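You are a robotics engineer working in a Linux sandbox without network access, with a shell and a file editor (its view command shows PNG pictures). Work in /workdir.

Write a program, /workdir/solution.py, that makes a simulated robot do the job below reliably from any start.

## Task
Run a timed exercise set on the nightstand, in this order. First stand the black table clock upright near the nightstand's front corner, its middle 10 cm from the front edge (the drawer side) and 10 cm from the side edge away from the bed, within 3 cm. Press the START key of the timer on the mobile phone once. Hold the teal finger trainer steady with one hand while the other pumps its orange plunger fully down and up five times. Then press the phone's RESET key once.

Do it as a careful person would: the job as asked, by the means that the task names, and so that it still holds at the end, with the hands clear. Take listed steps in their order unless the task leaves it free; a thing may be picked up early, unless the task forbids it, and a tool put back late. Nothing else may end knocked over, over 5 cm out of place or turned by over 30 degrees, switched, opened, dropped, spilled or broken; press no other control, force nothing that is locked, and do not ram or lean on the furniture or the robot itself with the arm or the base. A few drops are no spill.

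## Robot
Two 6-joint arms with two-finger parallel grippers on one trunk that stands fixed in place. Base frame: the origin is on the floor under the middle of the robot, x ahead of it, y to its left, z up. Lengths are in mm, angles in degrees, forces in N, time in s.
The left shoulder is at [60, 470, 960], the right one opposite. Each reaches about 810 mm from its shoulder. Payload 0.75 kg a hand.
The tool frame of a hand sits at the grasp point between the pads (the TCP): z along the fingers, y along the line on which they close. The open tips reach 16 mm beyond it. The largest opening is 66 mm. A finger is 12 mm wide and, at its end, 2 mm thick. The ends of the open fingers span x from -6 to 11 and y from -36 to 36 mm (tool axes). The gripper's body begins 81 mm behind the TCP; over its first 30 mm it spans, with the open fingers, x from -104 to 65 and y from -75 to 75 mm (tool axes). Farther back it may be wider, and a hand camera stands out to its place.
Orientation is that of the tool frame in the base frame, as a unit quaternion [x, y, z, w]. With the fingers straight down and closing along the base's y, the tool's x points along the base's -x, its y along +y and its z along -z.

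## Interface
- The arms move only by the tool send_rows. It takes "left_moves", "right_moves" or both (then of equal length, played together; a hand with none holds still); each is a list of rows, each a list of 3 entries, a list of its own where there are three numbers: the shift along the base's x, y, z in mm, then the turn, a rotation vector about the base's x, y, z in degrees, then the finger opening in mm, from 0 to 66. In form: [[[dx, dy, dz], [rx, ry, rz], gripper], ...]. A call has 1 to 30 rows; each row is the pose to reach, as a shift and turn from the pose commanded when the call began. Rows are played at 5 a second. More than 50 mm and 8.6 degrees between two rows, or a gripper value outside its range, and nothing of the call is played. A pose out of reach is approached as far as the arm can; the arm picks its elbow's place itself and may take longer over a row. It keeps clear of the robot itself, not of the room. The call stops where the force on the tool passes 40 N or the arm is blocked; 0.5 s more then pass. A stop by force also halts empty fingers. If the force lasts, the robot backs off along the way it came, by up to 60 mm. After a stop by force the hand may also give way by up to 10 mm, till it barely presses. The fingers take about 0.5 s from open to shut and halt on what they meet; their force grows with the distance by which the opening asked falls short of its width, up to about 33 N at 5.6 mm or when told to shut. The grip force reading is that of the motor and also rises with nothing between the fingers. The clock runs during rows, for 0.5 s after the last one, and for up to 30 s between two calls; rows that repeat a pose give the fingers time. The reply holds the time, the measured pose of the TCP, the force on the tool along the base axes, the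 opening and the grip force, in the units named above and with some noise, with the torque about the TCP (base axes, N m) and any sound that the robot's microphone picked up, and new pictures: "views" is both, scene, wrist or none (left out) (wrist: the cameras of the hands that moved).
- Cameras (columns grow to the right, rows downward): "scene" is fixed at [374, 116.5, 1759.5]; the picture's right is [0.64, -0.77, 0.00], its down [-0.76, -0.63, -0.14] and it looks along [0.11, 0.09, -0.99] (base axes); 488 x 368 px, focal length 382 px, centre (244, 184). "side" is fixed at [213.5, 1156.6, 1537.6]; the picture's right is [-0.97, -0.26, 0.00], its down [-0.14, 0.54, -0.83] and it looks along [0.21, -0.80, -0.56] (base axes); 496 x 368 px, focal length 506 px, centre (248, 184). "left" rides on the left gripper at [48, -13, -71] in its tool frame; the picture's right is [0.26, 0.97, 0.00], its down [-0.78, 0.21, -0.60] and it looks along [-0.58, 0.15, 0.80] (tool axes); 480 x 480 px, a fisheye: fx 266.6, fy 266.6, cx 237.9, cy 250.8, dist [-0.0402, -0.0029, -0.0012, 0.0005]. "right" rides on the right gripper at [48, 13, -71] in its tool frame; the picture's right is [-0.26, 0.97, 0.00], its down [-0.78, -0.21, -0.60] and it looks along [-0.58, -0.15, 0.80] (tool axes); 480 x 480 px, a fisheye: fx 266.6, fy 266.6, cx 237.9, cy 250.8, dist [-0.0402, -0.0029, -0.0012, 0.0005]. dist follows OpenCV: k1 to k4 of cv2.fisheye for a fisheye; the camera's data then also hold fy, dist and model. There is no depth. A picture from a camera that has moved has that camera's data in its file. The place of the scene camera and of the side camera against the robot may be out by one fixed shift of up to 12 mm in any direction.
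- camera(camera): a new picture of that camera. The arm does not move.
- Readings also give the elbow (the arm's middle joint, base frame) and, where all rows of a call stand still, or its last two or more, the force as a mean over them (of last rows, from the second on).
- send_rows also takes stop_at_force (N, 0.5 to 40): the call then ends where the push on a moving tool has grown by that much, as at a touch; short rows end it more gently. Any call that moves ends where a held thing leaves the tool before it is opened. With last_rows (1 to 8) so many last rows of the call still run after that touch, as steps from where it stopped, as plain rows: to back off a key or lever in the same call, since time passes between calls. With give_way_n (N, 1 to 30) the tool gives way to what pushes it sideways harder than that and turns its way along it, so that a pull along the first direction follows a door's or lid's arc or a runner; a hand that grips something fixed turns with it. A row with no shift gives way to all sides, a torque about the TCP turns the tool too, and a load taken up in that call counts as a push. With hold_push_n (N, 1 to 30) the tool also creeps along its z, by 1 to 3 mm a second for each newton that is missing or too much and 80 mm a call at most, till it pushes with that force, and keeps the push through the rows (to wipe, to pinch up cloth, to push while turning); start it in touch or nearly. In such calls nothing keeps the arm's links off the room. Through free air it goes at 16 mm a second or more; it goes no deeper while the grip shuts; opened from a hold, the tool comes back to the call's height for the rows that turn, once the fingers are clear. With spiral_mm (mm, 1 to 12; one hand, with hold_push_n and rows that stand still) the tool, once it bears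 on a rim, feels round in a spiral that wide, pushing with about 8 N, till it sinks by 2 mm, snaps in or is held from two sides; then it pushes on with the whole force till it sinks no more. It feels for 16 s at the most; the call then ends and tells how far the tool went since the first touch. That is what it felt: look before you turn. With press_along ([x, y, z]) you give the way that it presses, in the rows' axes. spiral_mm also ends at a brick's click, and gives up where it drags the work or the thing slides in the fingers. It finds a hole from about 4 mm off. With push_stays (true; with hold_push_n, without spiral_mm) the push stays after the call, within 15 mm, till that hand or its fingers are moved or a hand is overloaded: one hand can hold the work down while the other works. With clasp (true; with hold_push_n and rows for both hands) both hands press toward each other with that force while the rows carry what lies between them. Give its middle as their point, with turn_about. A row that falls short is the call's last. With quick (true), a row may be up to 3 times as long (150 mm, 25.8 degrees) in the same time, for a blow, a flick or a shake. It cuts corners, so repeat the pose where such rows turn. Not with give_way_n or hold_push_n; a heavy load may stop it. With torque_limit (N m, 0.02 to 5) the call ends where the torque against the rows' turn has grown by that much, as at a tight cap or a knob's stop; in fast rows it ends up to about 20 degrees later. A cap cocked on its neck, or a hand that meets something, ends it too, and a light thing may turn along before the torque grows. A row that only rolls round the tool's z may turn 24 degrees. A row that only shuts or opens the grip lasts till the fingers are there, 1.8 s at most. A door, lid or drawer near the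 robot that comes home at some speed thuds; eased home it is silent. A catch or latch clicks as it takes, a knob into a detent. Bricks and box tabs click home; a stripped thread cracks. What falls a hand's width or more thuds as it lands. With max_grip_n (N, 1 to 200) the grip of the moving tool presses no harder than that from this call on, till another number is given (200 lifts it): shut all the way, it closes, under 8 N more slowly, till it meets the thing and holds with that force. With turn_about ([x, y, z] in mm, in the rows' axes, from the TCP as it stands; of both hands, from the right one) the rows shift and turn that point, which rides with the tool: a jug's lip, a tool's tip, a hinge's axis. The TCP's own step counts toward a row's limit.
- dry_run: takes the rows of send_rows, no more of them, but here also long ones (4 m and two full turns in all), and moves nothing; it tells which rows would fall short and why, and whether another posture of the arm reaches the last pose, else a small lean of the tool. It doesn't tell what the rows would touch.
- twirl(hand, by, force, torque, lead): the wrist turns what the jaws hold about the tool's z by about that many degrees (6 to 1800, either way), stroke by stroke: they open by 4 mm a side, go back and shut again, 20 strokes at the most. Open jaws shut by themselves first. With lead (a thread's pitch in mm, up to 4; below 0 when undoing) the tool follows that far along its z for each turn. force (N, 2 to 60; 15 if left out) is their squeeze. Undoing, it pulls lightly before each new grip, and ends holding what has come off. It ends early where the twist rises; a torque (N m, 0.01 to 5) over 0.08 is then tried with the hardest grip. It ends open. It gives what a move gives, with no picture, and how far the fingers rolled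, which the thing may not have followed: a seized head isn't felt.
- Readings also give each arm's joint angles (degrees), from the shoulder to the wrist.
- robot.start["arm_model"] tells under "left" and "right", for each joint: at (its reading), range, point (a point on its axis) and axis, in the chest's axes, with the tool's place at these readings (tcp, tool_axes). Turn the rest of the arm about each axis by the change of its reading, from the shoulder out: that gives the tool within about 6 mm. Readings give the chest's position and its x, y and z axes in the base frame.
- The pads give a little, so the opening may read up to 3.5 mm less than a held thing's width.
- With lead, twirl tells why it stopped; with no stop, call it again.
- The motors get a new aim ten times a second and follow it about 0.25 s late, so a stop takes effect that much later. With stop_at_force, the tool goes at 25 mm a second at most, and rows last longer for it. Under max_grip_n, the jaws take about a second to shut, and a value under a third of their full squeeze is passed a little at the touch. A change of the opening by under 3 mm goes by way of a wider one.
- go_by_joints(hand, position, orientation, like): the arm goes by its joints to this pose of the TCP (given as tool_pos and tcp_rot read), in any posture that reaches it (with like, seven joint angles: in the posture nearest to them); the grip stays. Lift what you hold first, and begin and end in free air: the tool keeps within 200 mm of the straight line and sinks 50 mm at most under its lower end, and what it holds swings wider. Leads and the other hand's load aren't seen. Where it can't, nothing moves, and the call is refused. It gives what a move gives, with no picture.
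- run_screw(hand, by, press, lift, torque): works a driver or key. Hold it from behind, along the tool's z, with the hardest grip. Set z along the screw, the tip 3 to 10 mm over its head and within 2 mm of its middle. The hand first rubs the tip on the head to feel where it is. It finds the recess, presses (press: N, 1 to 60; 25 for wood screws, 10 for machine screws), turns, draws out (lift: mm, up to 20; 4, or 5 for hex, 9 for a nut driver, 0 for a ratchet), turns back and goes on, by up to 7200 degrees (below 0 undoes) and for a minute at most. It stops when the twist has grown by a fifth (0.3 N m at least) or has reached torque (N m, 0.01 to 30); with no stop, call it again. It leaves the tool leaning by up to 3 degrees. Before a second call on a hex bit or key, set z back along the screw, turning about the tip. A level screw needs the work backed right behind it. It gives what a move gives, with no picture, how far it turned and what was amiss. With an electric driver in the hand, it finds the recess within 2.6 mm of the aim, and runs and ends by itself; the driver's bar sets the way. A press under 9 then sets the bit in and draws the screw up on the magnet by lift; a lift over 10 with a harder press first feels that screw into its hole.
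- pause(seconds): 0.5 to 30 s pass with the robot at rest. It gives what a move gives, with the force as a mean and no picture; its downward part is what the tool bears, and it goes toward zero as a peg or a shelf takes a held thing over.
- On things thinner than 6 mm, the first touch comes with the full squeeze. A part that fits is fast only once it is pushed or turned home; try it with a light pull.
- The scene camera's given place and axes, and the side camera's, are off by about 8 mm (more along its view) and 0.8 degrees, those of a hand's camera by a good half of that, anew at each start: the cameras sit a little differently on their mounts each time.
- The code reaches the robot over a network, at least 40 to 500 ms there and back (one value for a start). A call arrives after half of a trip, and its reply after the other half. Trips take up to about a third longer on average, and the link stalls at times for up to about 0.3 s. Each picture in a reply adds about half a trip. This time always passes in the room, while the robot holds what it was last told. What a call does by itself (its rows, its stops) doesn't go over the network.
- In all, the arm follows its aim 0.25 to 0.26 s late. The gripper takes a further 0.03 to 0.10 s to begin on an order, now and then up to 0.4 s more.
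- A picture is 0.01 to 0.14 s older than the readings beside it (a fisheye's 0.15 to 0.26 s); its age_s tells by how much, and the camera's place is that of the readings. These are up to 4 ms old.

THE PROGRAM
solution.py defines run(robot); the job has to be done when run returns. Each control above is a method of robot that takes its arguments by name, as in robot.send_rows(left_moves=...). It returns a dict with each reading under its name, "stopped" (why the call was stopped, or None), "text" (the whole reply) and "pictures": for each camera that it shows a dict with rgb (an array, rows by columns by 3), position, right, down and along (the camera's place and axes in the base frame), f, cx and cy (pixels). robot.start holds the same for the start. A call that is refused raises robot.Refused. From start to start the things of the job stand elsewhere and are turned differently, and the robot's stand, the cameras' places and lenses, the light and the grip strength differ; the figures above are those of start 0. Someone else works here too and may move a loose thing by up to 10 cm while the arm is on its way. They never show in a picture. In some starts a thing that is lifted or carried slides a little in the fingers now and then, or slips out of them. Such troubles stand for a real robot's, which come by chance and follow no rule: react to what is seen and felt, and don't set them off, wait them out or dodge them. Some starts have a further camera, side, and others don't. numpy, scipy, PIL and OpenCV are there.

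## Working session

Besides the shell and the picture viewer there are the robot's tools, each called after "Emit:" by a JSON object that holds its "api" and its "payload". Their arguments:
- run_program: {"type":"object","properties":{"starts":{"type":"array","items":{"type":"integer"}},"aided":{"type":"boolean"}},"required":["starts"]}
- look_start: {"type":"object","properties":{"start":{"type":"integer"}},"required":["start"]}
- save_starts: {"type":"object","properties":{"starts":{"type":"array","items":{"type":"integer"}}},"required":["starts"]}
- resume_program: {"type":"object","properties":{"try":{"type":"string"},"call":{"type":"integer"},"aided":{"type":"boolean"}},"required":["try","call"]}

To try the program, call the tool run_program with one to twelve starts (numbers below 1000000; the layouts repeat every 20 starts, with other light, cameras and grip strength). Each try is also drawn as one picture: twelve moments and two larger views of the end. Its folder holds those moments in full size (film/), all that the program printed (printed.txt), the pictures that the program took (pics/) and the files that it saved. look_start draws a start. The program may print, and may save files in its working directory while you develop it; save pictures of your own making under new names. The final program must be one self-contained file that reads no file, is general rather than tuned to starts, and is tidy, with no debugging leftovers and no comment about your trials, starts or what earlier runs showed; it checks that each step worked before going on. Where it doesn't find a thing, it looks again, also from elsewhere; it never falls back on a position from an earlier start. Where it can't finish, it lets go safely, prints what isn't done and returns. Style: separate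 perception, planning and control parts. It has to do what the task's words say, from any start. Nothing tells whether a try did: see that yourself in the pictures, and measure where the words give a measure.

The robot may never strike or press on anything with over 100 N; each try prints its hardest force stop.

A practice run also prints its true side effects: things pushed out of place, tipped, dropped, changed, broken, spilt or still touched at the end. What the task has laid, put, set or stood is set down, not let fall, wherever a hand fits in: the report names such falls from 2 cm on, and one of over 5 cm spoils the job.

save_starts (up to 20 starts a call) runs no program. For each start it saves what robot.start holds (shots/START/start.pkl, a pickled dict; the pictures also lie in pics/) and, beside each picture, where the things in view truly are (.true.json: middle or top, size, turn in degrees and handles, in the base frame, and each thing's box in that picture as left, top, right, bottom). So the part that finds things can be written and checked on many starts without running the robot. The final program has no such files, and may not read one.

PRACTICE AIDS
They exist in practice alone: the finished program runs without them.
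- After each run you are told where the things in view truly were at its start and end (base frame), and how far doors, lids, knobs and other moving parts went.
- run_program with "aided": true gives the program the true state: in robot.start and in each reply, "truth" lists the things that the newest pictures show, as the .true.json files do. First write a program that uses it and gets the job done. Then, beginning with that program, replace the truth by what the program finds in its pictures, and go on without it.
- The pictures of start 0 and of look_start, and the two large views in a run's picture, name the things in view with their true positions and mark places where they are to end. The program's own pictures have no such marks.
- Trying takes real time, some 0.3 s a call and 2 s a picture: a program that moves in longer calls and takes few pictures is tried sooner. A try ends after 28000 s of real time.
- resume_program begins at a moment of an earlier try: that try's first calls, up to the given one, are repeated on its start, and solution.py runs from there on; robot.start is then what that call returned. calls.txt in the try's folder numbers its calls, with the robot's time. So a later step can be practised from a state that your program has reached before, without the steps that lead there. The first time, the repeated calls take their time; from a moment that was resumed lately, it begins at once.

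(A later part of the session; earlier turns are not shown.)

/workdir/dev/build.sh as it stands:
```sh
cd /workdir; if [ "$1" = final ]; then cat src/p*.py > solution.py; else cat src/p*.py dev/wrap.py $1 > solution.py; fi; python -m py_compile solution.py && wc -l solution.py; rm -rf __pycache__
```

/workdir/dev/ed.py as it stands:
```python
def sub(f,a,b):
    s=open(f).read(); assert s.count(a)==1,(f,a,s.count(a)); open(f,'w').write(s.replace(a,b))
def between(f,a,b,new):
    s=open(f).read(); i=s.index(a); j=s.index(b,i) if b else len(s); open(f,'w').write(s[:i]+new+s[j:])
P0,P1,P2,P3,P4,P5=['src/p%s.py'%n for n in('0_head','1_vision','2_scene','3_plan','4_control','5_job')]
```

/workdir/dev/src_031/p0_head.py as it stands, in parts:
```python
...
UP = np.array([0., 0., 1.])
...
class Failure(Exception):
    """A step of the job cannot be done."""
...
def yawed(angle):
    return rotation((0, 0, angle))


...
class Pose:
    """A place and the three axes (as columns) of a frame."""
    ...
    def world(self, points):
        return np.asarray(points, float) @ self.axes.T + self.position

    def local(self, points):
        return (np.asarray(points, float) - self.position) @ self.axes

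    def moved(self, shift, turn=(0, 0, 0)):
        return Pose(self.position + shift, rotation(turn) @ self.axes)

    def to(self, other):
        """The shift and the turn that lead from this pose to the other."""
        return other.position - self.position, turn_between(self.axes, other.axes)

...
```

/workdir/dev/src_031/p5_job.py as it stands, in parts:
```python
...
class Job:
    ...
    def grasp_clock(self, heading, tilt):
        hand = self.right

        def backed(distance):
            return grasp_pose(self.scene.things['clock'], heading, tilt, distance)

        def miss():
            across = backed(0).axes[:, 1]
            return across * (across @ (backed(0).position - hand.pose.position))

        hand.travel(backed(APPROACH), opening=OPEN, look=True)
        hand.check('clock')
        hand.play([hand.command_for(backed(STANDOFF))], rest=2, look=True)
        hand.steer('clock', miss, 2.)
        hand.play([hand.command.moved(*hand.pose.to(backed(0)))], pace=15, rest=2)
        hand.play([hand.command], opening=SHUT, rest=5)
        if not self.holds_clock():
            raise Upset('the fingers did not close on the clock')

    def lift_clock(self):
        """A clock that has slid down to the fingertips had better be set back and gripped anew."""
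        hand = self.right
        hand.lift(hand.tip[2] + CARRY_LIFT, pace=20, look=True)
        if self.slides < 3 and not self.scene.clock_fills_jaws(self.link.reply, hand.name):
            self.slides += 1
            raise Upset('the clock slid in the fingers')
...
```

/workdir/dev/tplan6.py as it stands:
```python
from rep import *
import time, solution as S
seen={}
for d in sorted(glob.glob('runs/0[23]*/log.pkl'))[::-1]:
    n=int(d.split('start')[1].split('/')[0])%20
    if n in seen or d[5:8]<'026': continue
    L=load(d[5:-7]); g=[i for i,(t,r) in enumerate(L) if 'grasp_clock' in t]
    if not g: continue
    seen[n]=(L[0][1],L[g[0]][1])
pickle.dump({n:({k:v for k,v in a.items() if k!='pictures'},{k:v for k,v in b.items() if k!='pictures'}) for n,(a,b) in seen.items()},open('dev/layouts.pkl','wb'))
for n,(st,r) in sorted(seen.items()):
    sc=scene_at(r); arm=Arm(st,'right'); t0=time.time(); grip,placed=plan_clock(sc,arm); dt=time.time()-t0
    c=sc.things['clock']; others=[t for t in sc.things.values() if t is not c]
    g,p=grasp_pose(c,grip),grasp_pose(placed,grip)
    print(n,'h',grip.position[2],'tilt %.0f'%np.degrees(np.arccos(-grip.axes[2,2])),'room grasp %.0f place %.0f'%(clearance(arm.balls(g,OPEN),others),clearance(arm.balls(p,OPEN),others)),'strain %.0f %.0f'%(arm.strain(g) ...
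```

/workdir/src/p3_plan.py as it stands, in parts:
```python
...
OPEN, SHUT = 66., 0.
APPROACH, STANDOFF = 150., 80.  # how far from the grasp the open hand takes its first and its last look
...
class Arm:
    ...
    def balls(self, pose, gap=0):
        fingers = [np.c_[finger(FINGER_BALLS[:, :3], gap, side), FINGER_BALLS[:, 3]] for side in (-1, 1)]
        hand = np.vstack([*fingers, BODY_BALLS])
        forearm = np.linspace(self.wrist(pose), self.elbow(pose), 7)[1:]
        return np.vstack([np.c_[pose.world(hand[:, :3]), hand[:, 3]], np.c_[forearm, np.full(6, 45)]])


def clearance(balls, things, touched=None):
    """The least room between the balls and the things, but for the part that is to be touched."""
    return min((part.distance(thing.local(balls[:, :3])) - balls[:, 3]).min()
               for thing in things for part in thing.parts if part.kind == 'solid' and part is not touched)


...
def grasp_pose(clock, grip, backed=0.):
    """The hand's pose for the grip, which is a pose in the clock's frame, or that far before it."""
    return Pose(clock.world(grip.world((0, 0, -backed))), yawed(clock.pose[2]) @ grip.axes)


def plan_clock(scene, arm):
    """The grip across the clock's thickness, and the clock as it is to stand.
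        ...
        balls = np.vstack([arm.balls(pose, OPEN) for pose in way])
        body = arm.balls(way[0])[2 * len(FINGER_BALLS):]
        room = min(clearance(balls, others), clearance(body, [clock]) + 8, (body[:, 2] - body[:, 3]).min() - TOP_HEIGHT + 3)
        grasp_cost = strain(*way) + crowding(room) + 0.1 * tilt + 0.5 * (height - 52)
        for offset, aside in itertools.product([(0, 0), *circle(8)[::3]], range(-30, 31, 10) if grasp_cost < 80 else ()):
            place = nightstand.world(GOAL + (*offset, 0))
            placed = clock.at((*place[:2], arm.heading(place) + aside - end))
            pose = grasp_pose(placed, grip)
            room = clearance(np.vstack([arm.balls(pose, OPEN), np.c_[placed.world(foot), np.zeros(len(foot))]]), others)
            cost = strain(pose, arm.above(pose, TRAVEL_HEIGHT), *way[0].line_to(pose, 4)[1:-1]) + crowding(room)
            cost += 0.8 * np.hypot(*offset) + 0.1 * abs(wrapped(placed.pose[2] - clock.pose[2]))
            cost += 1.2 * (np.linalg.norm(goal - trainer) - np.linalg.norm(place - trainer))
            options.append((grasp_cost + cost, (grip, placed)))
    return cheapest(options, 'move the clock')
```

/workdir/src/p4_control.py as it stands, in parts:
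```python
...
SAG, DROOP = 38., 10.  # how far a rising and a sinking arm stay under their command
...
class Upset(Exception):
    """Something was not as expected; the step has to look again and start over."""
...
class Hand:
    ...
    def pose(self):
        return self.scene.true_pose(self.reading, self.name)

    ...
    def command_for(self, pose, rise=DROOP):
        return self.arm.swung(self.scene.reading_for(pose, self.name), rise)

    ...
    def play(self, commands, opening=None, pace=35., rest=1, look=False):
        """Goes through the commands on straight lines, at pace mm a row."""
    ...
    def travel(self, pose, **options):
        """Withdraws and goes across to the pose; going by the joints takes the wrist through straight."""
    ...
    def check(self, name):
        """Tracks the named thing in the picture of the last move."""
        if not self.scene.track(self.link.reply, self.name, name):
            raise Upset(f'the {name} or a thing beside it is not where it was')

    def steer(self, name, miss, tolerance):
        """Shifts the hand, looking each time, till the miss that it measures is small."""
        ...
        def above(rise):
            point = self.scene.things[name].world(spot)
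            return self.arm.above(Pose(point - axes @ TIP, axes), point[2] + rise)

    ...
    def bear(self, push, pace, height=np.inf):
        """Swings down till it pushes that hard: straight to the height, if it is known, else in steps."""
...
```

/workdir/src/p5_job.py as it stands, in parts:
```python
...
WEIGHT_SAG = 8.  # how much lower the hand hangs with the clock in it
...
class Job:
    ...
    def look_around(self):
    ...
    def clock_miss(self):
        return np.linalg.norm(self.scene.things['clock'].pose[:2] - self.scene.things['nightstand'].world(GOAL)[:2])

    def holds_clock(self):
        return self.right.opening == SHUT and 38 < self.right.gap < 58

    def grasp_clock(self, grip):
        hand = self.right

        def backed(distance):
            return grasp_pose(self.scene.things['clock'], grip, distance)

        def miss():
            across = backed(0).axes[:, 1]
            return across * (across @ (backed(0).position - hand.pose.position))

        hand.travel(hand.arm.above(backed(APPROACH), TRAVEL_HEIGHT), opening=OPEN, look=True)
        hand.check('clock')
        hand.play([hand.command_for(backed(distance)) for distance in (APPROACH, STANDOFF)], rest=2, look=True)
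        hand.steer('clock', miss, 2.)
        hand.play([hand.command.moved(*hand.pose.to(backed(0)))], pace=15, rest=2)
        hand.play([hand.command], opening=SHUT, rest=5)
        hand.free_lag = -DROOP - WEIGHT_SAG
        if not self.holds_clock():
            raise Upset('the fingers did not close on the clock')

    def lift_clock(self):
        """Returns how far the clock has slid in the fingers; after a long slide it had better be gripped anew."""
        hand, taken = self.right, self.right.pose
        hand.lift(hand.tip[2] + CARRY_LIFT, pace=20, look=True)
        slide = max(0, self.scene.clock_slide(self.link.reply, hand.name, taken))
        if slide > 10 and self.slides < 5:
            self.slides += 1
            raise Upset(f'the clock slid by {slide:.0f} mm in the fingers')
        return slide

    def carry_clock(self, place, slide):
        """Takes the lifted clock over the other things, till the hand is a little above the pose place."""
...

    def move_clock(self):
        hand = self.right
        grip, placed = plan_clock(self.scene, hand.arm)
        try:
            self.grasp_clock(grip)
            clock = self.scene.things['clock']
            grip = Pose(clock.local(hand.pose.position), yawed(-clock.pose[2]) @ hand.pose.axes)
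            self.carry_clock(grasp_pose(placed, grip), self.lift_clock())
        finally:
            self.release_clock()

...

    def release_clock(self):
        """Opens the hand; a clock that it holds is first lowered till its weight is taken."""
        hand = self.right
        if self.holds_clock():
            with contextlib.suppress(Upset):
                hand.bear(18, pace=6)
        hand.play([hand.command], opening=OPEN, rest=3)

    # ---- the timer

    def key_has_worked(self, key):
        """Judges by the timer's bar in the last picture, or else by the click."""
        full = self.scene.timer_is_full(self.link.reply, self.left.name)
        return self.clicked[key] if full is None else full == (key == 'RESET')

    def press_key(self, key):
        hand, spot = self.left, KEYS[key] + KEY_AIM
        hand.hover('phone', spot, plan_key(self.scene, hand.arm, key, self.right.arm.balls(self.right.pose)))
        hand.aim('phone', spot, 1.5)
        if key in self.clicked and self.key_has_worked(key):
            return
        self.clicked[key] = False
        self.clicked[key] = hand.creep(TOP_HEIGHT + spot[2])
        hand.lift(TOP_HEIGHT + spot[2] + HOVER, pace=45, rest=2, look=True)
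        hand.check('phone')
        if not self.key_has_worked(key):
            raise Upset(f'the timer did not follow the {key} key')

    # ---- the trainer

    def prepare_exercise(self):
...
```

```bash
cd /workdir && python - <<'E'
import sys; sys.path.insert(0,'dev')
from ed import *
sub(P5,"    def grasp_clock(self, grip):\n        hand = self.right\n",'    def approach_clock(self, grip):\n        """Brings the open fingers round the clock; returns the grip that they have come to."""\n        hand = self.right\n')
between(P5,"        hand.travel(hand.arm.above(backed(APPROACH)","    def lift_clock(",'''        hand.travel(backed(APPROACH), opening=OPEN, look=True)
        hand.check('clock')
        hand.play([hand.command_for(backed(STANDOFF))], rest=2, look=True)
        hand.steer('clock', miss, 2.)
        hand.play([hand.command.moved(*hand.pose.to(backed(0)))], pace=15, rest=2)
        clock = self.scene.things['clock']
        return Pose(clock.local(hand.pose.position), yawed(-clock.pose[2]) @ hand.pose.axes)

    def grip_clock(self):
        self.right.play([self.right.command], opening=SHUT, rest=5)
        self.right.free_lag = -DROOP - WEIGHT_SAG
        if not self.holds_clock():
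            raise Upset('the fingers did not close on the clock')

''')
between(P5,"    def move_clock(self):","    # ---- the timer",'''    def release_clock(self):
        """Opens the hand and backs it out; a clock that it holds is first lowered till its weight is taken."""
        hand = self.right
        if self.holds_clock():
            with contextlib.suppress(Upset):
                hand.bear(18, pace=6)
        hand.play([hand.command], opening=OPEN, rest=3)
        hand.play([hand.command_for(hand.pose.moved(-STANDOFF * hand.pose.axes[:, 2]), SAG)], pace=25, rest=0)

    def move_clock(self):
        grip, placed = plan_clock(self.scene, self.right.arm)
        place = grasp_pose(placed, self.approach_clock(grip))
        try:
            self.grip_clock()
            slide = self.lift_clock()
            self.carry_clock(place, slide)
        finally:
            self.release_clock()

    def place_clock(self, tolerance):
        """Moves the clock till it is seen standing within tolerance of its place."""
        moves = 0
        while self.clock_miss() > tolerance:
            if moves == 3:
                raise Failure('the clock does not come to stand at its place')
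            self.move_clock()
            self.look_around()
            moves += 1

''')
sub(P3,"""            room = clearance(np.vstack([arm.balls(pose, OPEN), np.c_[placed.world(foot), np.zeros(len(foot))]]), others)
""","""            balls = [arm.balls(pose, OPEN), arm.balls(grasp_pose(placed, grip, STANDOFF / 2).moved(-12 * UP), OPEN)]
            room = clearance(np.vstack([*balls, np.c_[placed.world(foot), np.zeros(len(foot))]]), others)
""")
E
sh dev/build.sh; sed -i "s/'grasp_clock' in t/('grasp_clock' in t or 'approach_clock' in t)/" dev/tplan6.py; python dev/tplan6.py
```

```text
1297 solution.py
0 h 52.0 tilt 62 room grasp 28 place 38 strain 0 0 yaw -4 off [0. 8. 0.] 3.5s
1 h 52.0 tilt 47 room grasp 8 place 20 strain 3 9 yaw 9 off [0. 8. 0.] 2.9s
2 h 52.0 tilt 62 room grasp 39 place 30 strain 0 3 yaw -1 off [-0.  8.  0.] 3.2s
3 h 52.0 tilt 59 room grasp 15 place 43 strain 1 0 yaw -13 off [0. 8. 0.] 3.6s
4 h 52.0 tilt 62 room grasp 23 place 40 strain 0 4 yaw -1 off [0. 8. 0.] 3.6s
5 h 60.0 tilt 68 room grasp 23 place 25 strain 0 13 yaw 4 off [0. 8. 0.] 3.2s
6 h 52.0 tilt 62 room grasp 22 place 20 strain 0 11 yaw 13 off [0. 8. 0.] 3.7s
7 h 52.0 tilt 50 room grasp 7 place 35 strain 2 7 yaw 9 off [-0.  8.  0.] 3.5s
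8 h 52.0 tilt 62 room grasp 32 place 33 strain 0 4 yaw -1 off [0. 8. 0.] 3.7s
9 h 52.0 tilt 59 room grasp 9 place 39 strain 0 1 yaw -4 off [0. 8. 0.] 3.5s
10 h 52.0 tilt 62 room grasp 29 place 24 strain 0 4 yaw -0 off [0. 8. 0.] 3.4s
11 h 52.0 tilt 65 room grasp 9 place 22 strain 0 8 yaw 13 off [-0.  8.  0.] 3.3s
12 h 52.0 tilt 62 room grasp 14 place 31 strain 0 4 yaw -1 off [0. 8. 0.] 3.7s
13 h 52.0 tilt 62 room grasp 17 place 44 strain 0 6 yaw 3 off [-6.  6.  0.] 3.7s
14 h 52.0 tilt 62 room grasp 63 place 37 strain 0 4 yaw -0 off [0. 8. 0.] 3.7s
15 h 85.0 tilt 59 room grasp 15 place 58 strain 3 3 yaw -1 off [0. 8. 0.] 2.2s
16 h 85.0 tilt 59 room grasp 14 place 61 strain 1 0 yaw -5 off [0. 8. 0.] 3.3s
17 h 52.0 tilt 62 room grasp 23 place 37 strain 0 2 yaw -1 off [-6.  6.  0.] 3.6s
18 h 52.0 tilt 62 room grasp 45 place 47 strain 0 0 yaw -5 off [0. 8. 0.] 3.5s
19 h 70.0 tilt 38 room grasp 16 place 51 strain 0 0 yaw 11 off [-0.  8.  0.] 3.3s
```

Emit:
{"api": "run_program", "payload": {"starts": [24,42,61,67,57,59], "aided": true}}

```text
start 24: the program ran to its end; ended at 235 s after 132 calls; force stops 0; side effects: none; picture: runs/032_start24/film.png
truly, at the start (base frame, mm): table clock middle [521.0, -42.0, 802.0], turned -149.0 degrees; nightstand top top [523.0, 297.0, 735.0], turned -135.0 degrees; phone start key middle [565.0, 137.0, 745.0], slid to -0.0 (shut 0.0, open 1.0); finger press trainer middle [452.0, 47.0, 752.0], turned 119.0 degrees; trainer plunger middle [452.0, 47.0, 788.0], slid to -0.0 (shut 0.0, open 15.0); phone reset key middle [584.0, 157.0, 745.0], slid to -0.0 (shut 0.0, open 1.0); mobile phone middle [537.0, 184.0, 740.0], turned -45.0 degrees; bedside lamp switch middle [673.0, 232.0, 782.0], slid to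 -0.0 (shut 0.0, open 4.0); bedside lamp middle [764.0, 212.0, 1132.0], turned -135.0 degrees
truly, at the end (base frame, mm): table clock middle [367.0, 170.0, 802.0], turned -134.0 degrees; nightstand top top [523.0, 297.0, 735.0], turned -135.0 degrees; phone start key middle [564.0, 137.0, 745.0], slid to -0.0 (shut 0.0, open 1.0); finger press trainer middle [452.0, 47.0, 752.0], turned 119.0 degrees; trainer plunger middle [452.0, 47.0, 788.0], slid to -0.0 (shut 0.0, open 15.0); phone reset key middle [584.0, 157.0, 745.0], slid to -0.0 (shut 0.0, open 1.0)
truly, parts that move: phone start key slides from 0 (shut) to 1 (open) mm: -0 at the start, -0 to 1 on the way, -0 at the end; trainer plunger slides from 0 (shut) to 15 (open) mm: -0 at the start, -0 to 15 on the way, -0 at the end; phone reset key slides from 0 (shut) to 1 (open) mm: -0 at the start, -0 to 1 on the way, -0 at the end; bedside lamp switch slides from 0 (shut) to 4 (open) mm: -0 at the start, -0 to -0 on the way, -0 at the end; top nightstand drawer slides from 0 (shut) to 330 (open) mm: 0 at the start, 0 to 0 on the way, 0 at the end
Setback: the clock slid by 81 mm in the fingers.

start 42: the program ran to its end; ended at 206 s after 112 calls; force stops 0; side effects: none; picture: runs/032_start42/film.png
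truly, at the start (base frame, mm): table clock middle [525.0, -50.0, 802.0], turned -149.0 degrees; nightstand top top [523.0, 297.0, 735.0], turned -135.0 degrees; phone start key middle [565.0, 137.0, 745.0], slid to -0.0 (shut 0.0, open 1.0); finger press trainer middle [444.0, 65.0, 752.0], turned 127.0 degrees; trainer plunger middle [444.0, 65.0, 788.0], slid to -0.0 (shut 0.0, open 15.0); phone reset key middle [584.0, 157.0, 745.0], slid to -0.0 (shut 0.0, open 1.0); mobile phone middle [537.0, 184.0, 740.0], turned -45.0 degrees; bedside lamp switch middle [673.0, 232.0, 782.0], slid to -0.0 (shut 0.0, open 4.0); bedside lamp middle [764.0, 212.0, 1132.0], turned -135.0 degrees; top nightstand drawer middle [586.0, 253.0, 600.0], slid to 0.0 (shut 0.0, open 330.0)
truly, at the end (base frame, mm): table clock middle [368.0, 164.0, 802.0], turned -135.0 degrees; nightstand top top [523.0, 297.0, 735.0], turned -135.0 degrees; phone start key middle [564.0, 137.0, 745.0], slid to -0.0 (shut 0.0, open 1.0); finger press trainer middle [444.0, 65.0, 752.0], turned 127.0 degrees; trainer plunger middle [444.0, 65.0, 788.0], slid to -0.0 (shut 0.0, open 15.0); phone reset key middle [584.0, 157.0, 745.0], slid to -0.0 (shut 0.0, open 1.0)
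truly, parts that move: phone start key slides from 0 (shut) to 1 (open) mm: -0 at the start, -0 to 1 on the way, -0 at the end; trainer plunger slides from 0 (shut) to 15 (open) mm: -0 at the start, -0 to 15 on the way, -0 at the end; phone reset key slides from 0 (shut) to 1 (open) mm: -0 at the start, -0 to 1 on the way, -0 at the end; bedside lamp switch slides from 0 (shut) to 4 (open) mm: -0 at the start, -0 to -0 on the way, -0 at the end; top nightstand drawer slides from 0 (shut) to 330 (open) mm: 0 at the start, 0 to 0 on the way, 0 at the end

start 61: the program ran to its end; ended at 287 s after 156 calls; force stops 7, the hardest at 40 N; side effects: none; picture: runs/032_start61/film.png
truly, at the start (base frame, mm): table clock middle [551.0, 15.0, 802.0], turned -149.0 degrees; nightstand top top [523.0, 297.0, 735.0], turned -135.0 degrees; phone start key middle [565.0, 137.0, 745.0], slid to -0.0 (shut 0.0, open 1.0); finger press trainer middle [433.0, 47.0, 752.0], turned -131.0 degrees; trainer plunger middle [433.0, 47.0, 788.0], slid to -0.0 (shut 0.0, open 15.0); phone reset key middle [584.0, 157.0, 745.0], slid to -0.0 (shut 0.0, open 1.0); mobile phone middle [537.0, 184.0, 740.0], turned -45.0 degrees; bedside lamp switch middle [673.0, 232.0, 782.0], slid to -0.0 (shut 0.0, open 4.0); bedside lamp middle [764.0, 212.0, 1132.0], turned -135.0 degrees
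truly, at the end (base frame, mm): table clock middle [564.0, 24.0, 802.0], turned -151.0 degrees; nightstand top top [523.0, 297.0, 735.0], turned -135.0 degrees; phone start key middle [565.0, 137.0, 745.0], slid to -0.0 (shut 0.0, open 1.0); finger press trainer middle [433.0, 47.0, 752.0], turned -131.0 degrees; trainer plunger middle [433.0, 47.0, 788.0], slid to -0.0 (shut 0.0, open 15.0); phone reset key middle [584.0, 157.0, 745.0], slid to -0.0 (shut 0.0, open 1.0)
truly, parts that move: phone start key slides from 0 (shut) to 1 (open) mm: -0 at the start, -0 to -0 on the way, -0 at the end; trainer plunger slides from 0 (shut) to 15 (open) mm: -0 at the start, -0 to -0 on the way, -0 at the end; phone reset key slides from 0 (shut) to 1 (open) mm: -0 at the start, -0 to -0 on the way, -0 at the end; bedside lamp switch slides from 0 (shut) to 4 (open) mm: -0 at the start, -0 to -0 on the way, -0 at the end; top nightstand drawer slides from 0 (shut) to 330 (open) mm: 0 at the start, 0 to 0 on the way, 0 at the end
Setback: the clock slid by 67 mm in the fingers.
Setback: the right hand fell short (stopped in row 5 (right hand): the force on the tool passed its limit at 40 N (the readings are from after the stop); the commanded pose is now the measured one).
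Setback: the right hand fell short (stopped in row 5 (right hand): the force on the tool passed its limit at 40 N (the readings are from after the stop); the commanded pose is now the measured one).
Setback: the right hand fell short (stopped in row 5 (right hand): the force on the tool passed its limit at 40 N (the readings are from after the stop); the commanded pose is now the measured one).
Setback: the right hand fell short (stopped in row 5 (right hand): the force on the tool passed its limit at 40 N (the readings are from after the stop); the commanded pose is now the measured one).
Setback: the right hand fell short (stopped in row 5 (right hand): the force on the tool passed its limit at 40 N (the readings are from after the stop); the commanded pose is now the measured one).
Setback: the right hand fell short (stopped in row 6 (right hand): the force on the tool passed its limit at 40 N (the readings are from after the stop); the commanded pose is now the measured one).
Setback: the right hand fell short (stopped in row 5 (right hand): the force on the tool passed its limit at 40 N (the readings are from after the stop); the commanded pose is now the measured one).
Stopped: too many setbacks. Not done: stand the clock at its place; get ready to hold the trainer; press START; pump the trainer; press RESET; check that the clock still stands at its place. Strokes made: 0 of 5.

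start 67: the program ran to its end; ended at 203 s after 106 calls; force stops 0; side effects: none; picture: runs/032_start67/film.png
truly, at the start (base frame, mm): table clock middle [560.0, -1.0, 802.0], turned -149.0 degrees; nightstand top top [523.0, 297.0, 735.0], turned -135.0 degrees; phone start key middle [565.0, 137.0, 745.0], slid to -0.0 (shut 0.0, open 1.0); finger press trainer middle [456.0, 56.0, 752.0], turned -103.0 degrees; trainer plunger middle [456.0, 56.0, 788.0], slid to -0.0 (shut 0.0, open 15.0); phone reset key middle [584.0, 157.0, 745.0], slid to -0.0 (shut 0.0, open 1.0); bedside lamp switch middle [673.0, 232.0, 782.0], slid to -0.0 (shut 0.0, open 4.0); mobile phone middle [537.0, 184.0, 740.0], turned -45.0 degrees; bedside lamp middle [764.0, 212.0, 1132.0], turned -135.0 degrees
truly, at the end (base frame, mm): table clock middle [368.0, 166.0, 802.0], turned -126.0 degrees; nightstand top top [523.0, 297.0, 735.0], turned -135.0 degrees; phone start key middle [564.0, 137.0, 745.0], slid to -0.0 (shut 0.0, open 1.0); finger press trainer middle [456.0, 56.0, 752.0], turned -103.0 degrees; trainer plunger middle [456.0, 56.0, 788.0], slid to -0.0 (shut 0.0, open 15.0); phone reset key middle [584.0, 157.0, 745.0], slid to -0.0 (shut 0.0, open 1.0)
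truly, parts that move: phone start key slides from 0 (shut) to 1 (open) mm: -0 at the start, -0 to 1 on the way, -0 at the end; trainer plunger slides from 0 (shut) to 15 (open) mm: -0 at the start, -0 to 15 on the way, -0 at the end; phone reset key slides from 0 (shut) to 1 (open) mm: -0 at the start, -0 to 1 on the way, -0 at the end; bedside lamp switch slides from 0 (shut) to 4 (open) mm: -0 at the start, -0 to -0 on the way, -0 at the end; top nightstand drawer slides from 0 (shut) to 330 (open) mm: 0 at the start, 0 to 0 on the way, 0 at the end

start 57: the program ran to its end; ended at 232 s after 113 calls; force stops 0; side effects: none; picture: runs/032_start57/film.png
truly, at the start (base frame, mm): table clock middle [515.0, -8.0, 802.0], turned -149.0 degrees; nightstand top top [523.0, 297.0, 735.0], turned -135.0 degrees; phone start key middle [565.0, 137.0, 745.0], slid to -0.0 (shut 0.0, open 1.0); finger press trainer middle [477.0, 100.0, 752.0], turned 133.0 degrees; trainer plunger middle [477.0, 100.0, 788.0], slid to -0.0 (shut 0.0, open 15.0); phone reset key middle [584.0, 157.0, 745.0], slid to -0.0 (shut 0.0, open 1.0); mobile phone middle [537.0, 184.0, 740.0], turned -45.0 degrees; bedside lamp switch middle [673.0, 232.0, 782.0], slid to -0.0 (shut 0.0, open 4.0); bedside lamp middle [764.0, 212.0, 1132.0], turned -135.0 degrees; top nightstand drawer middle [586.0, 253.0, 600.0], slid to 0.0 (shut 0.0, open 330.0)
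truly, at the end (base frame, mm): table clock middle [362.0, 159.0, 802.0], turned -135.0 degrees; nightstand top top [523.0, 297.0, 735.0], turned -135.0 degrees; phone start key middle [564.0, 137.0, 745.0], slid to -0.0 (shut 0.0, open 1.0); finger press trainer middle [477.0, 100.0, 752.0], turned 133.0 degrees; trainer plunger middle [477.0, 100.0, 788.0], slid to -0.0 (shut 0.0, open 15.0); phone reset key middle [584.0, 157.0, 745.0], slid to -0.0 (shut 0.0, open 1.0); mobile phone middle [537.0, 184.0, 740.0], turned -45.0 degrees
truly, parts that move: phone start key slides from 0 (shut) to 1 (open) mm: -0 at the start, -0 to 1 on the way, -0 at the end; trainer plunger slides from 0 (shut) to 15 (open) mm: -0 at the start, -0 to 15 on the way, -0 at the end; phone reset key slides from 0 (shut) to 1 (open) mm: -0 at the start, -0 to 1 on the way, -0 at the end; bedside lamp switch slides from 0 (shut) to 4 (open) mm: -0 at the start, -0 to -0 on the way, -0 at the end; top nightstand drawer slides from 0 (shut) to 330 (open) mm: 0 at the start, 0 to 0 on the way, 0 at the end

start 59: the program ran to its end; ended at 211 s after 127 calls; force stops 0; side effects: none; picture: runs/032_start59/film.png
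truly, at the start (base frame, mm): table clock middle [524.0, -42.0, 802.0], turned -149.0 degrees; nightstand top top [488.0, 262.0, 735.0], turned -135.0 degrees; phone start key middle [529.0, 101.0, 745.0], slid to -0.0 (shut 0.0, open 1.0); finger press trainer middle [437.0, 21.0, 752.0], turned 56.0 degrees; trainer plunger middle [437.0, 21.0, 788.0], slid to -0.0 (shut 0.0, open 15.0); mobile phone middle [502.0, 148.0, 740.0], turned -45.0 degrees; bedside lamp switch middle [638.0, 197.0, 782.0], slid to -0.0 (shut 0.0, open 4.0); bedside lamp middle [728.0, 177.0, 1132.0], turned -135.0 degrees
truly, at the end (base frame, mm): table clock middle [324.0, 129.0, 802.0], turned -125.0 degrees; nightstand top top [488.0, 262.0, 735.0], turned -135.0 degrees; phone start key middle [529.0, 102.0, 745.0], slid to -0.0 (shut 0.0, open 1.0); finger press trainer middle [437.0, 21.0, 752.0], turned 56.0 degrees; trainer plunger middle [437.0, 21.0, 788.0], slid to -0.0 (shut 0.0, open 15.0); phone reset key middle [549.0, 121.0, 745.0], slid to -0.0 (shut 0.0, open 1.0); mobile phone middle [502.0, 149.0, 740.0], turned -45.0 degrees
truly, parts that move: phone start key slides from 0 (shut) to 1 (open) mm: -0 at the start, -0 to 1 on the way, -0 at the end; trainer plunger slides from 0 (shut) to 15 (open) mm: -0 at the start, -0 to 15 on the way, -0 at the end; bedside lamp switch slides from 0 (shut) to 4 (open) mm: -0 at the start, -0 to -0 on the way, -0 at the end; phone reset key slides from 0 (shut) to 1 (open) mm: -0 at the start, -0 to 1 on the way, -0 at the end; top nightstand drawer slides from 0 (shut) to 330 (open) mm: 0 at the start, 0 to 0 on the way, 0 at the end
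```

```bash
cd /workdir; ls; ls dev; wc -l src/*.py
```

```text
dev
pics
runs
shots
solution.py
src
start0
U.py
V.py
a.png
bar.py
build.sh
cam.py
counter.py
e1.py
ed.py
ekey.py
fingercal.py
kin.py
layouts.pkl
log.py
m0.png
m9.png
mont.py
mounts.pkl
moves.py
plot.py
rep.py
replay.py
resume.py
screen.py
shape.pkl
shapecal.py
shapes.py
show.py
src_010
src_027
src_031
t.py
tblock.py
tclock.py
theight.py
tmem.py
tmount.py
tmount2.py
tpark.py
tplan.py
tplan2.py
tplan3.py
tplan4.py
tplan5.py
tplan6.py
truth.py
tslide.py
tslide2.py
tslide3.py
tstiff.py
tt.pkl
ttrack.py
ttshow.py
wrap.py
x1.py
x2.py
x3.py
x4.py
xlib.py
   69 src/p0_head.py
  327 src/p1_vision.py
  236 src/p2_scene.py
  180 src/p3_plan.py
  209 src/p4_control.py
  243 src/p5_job.py
 1264 total
```

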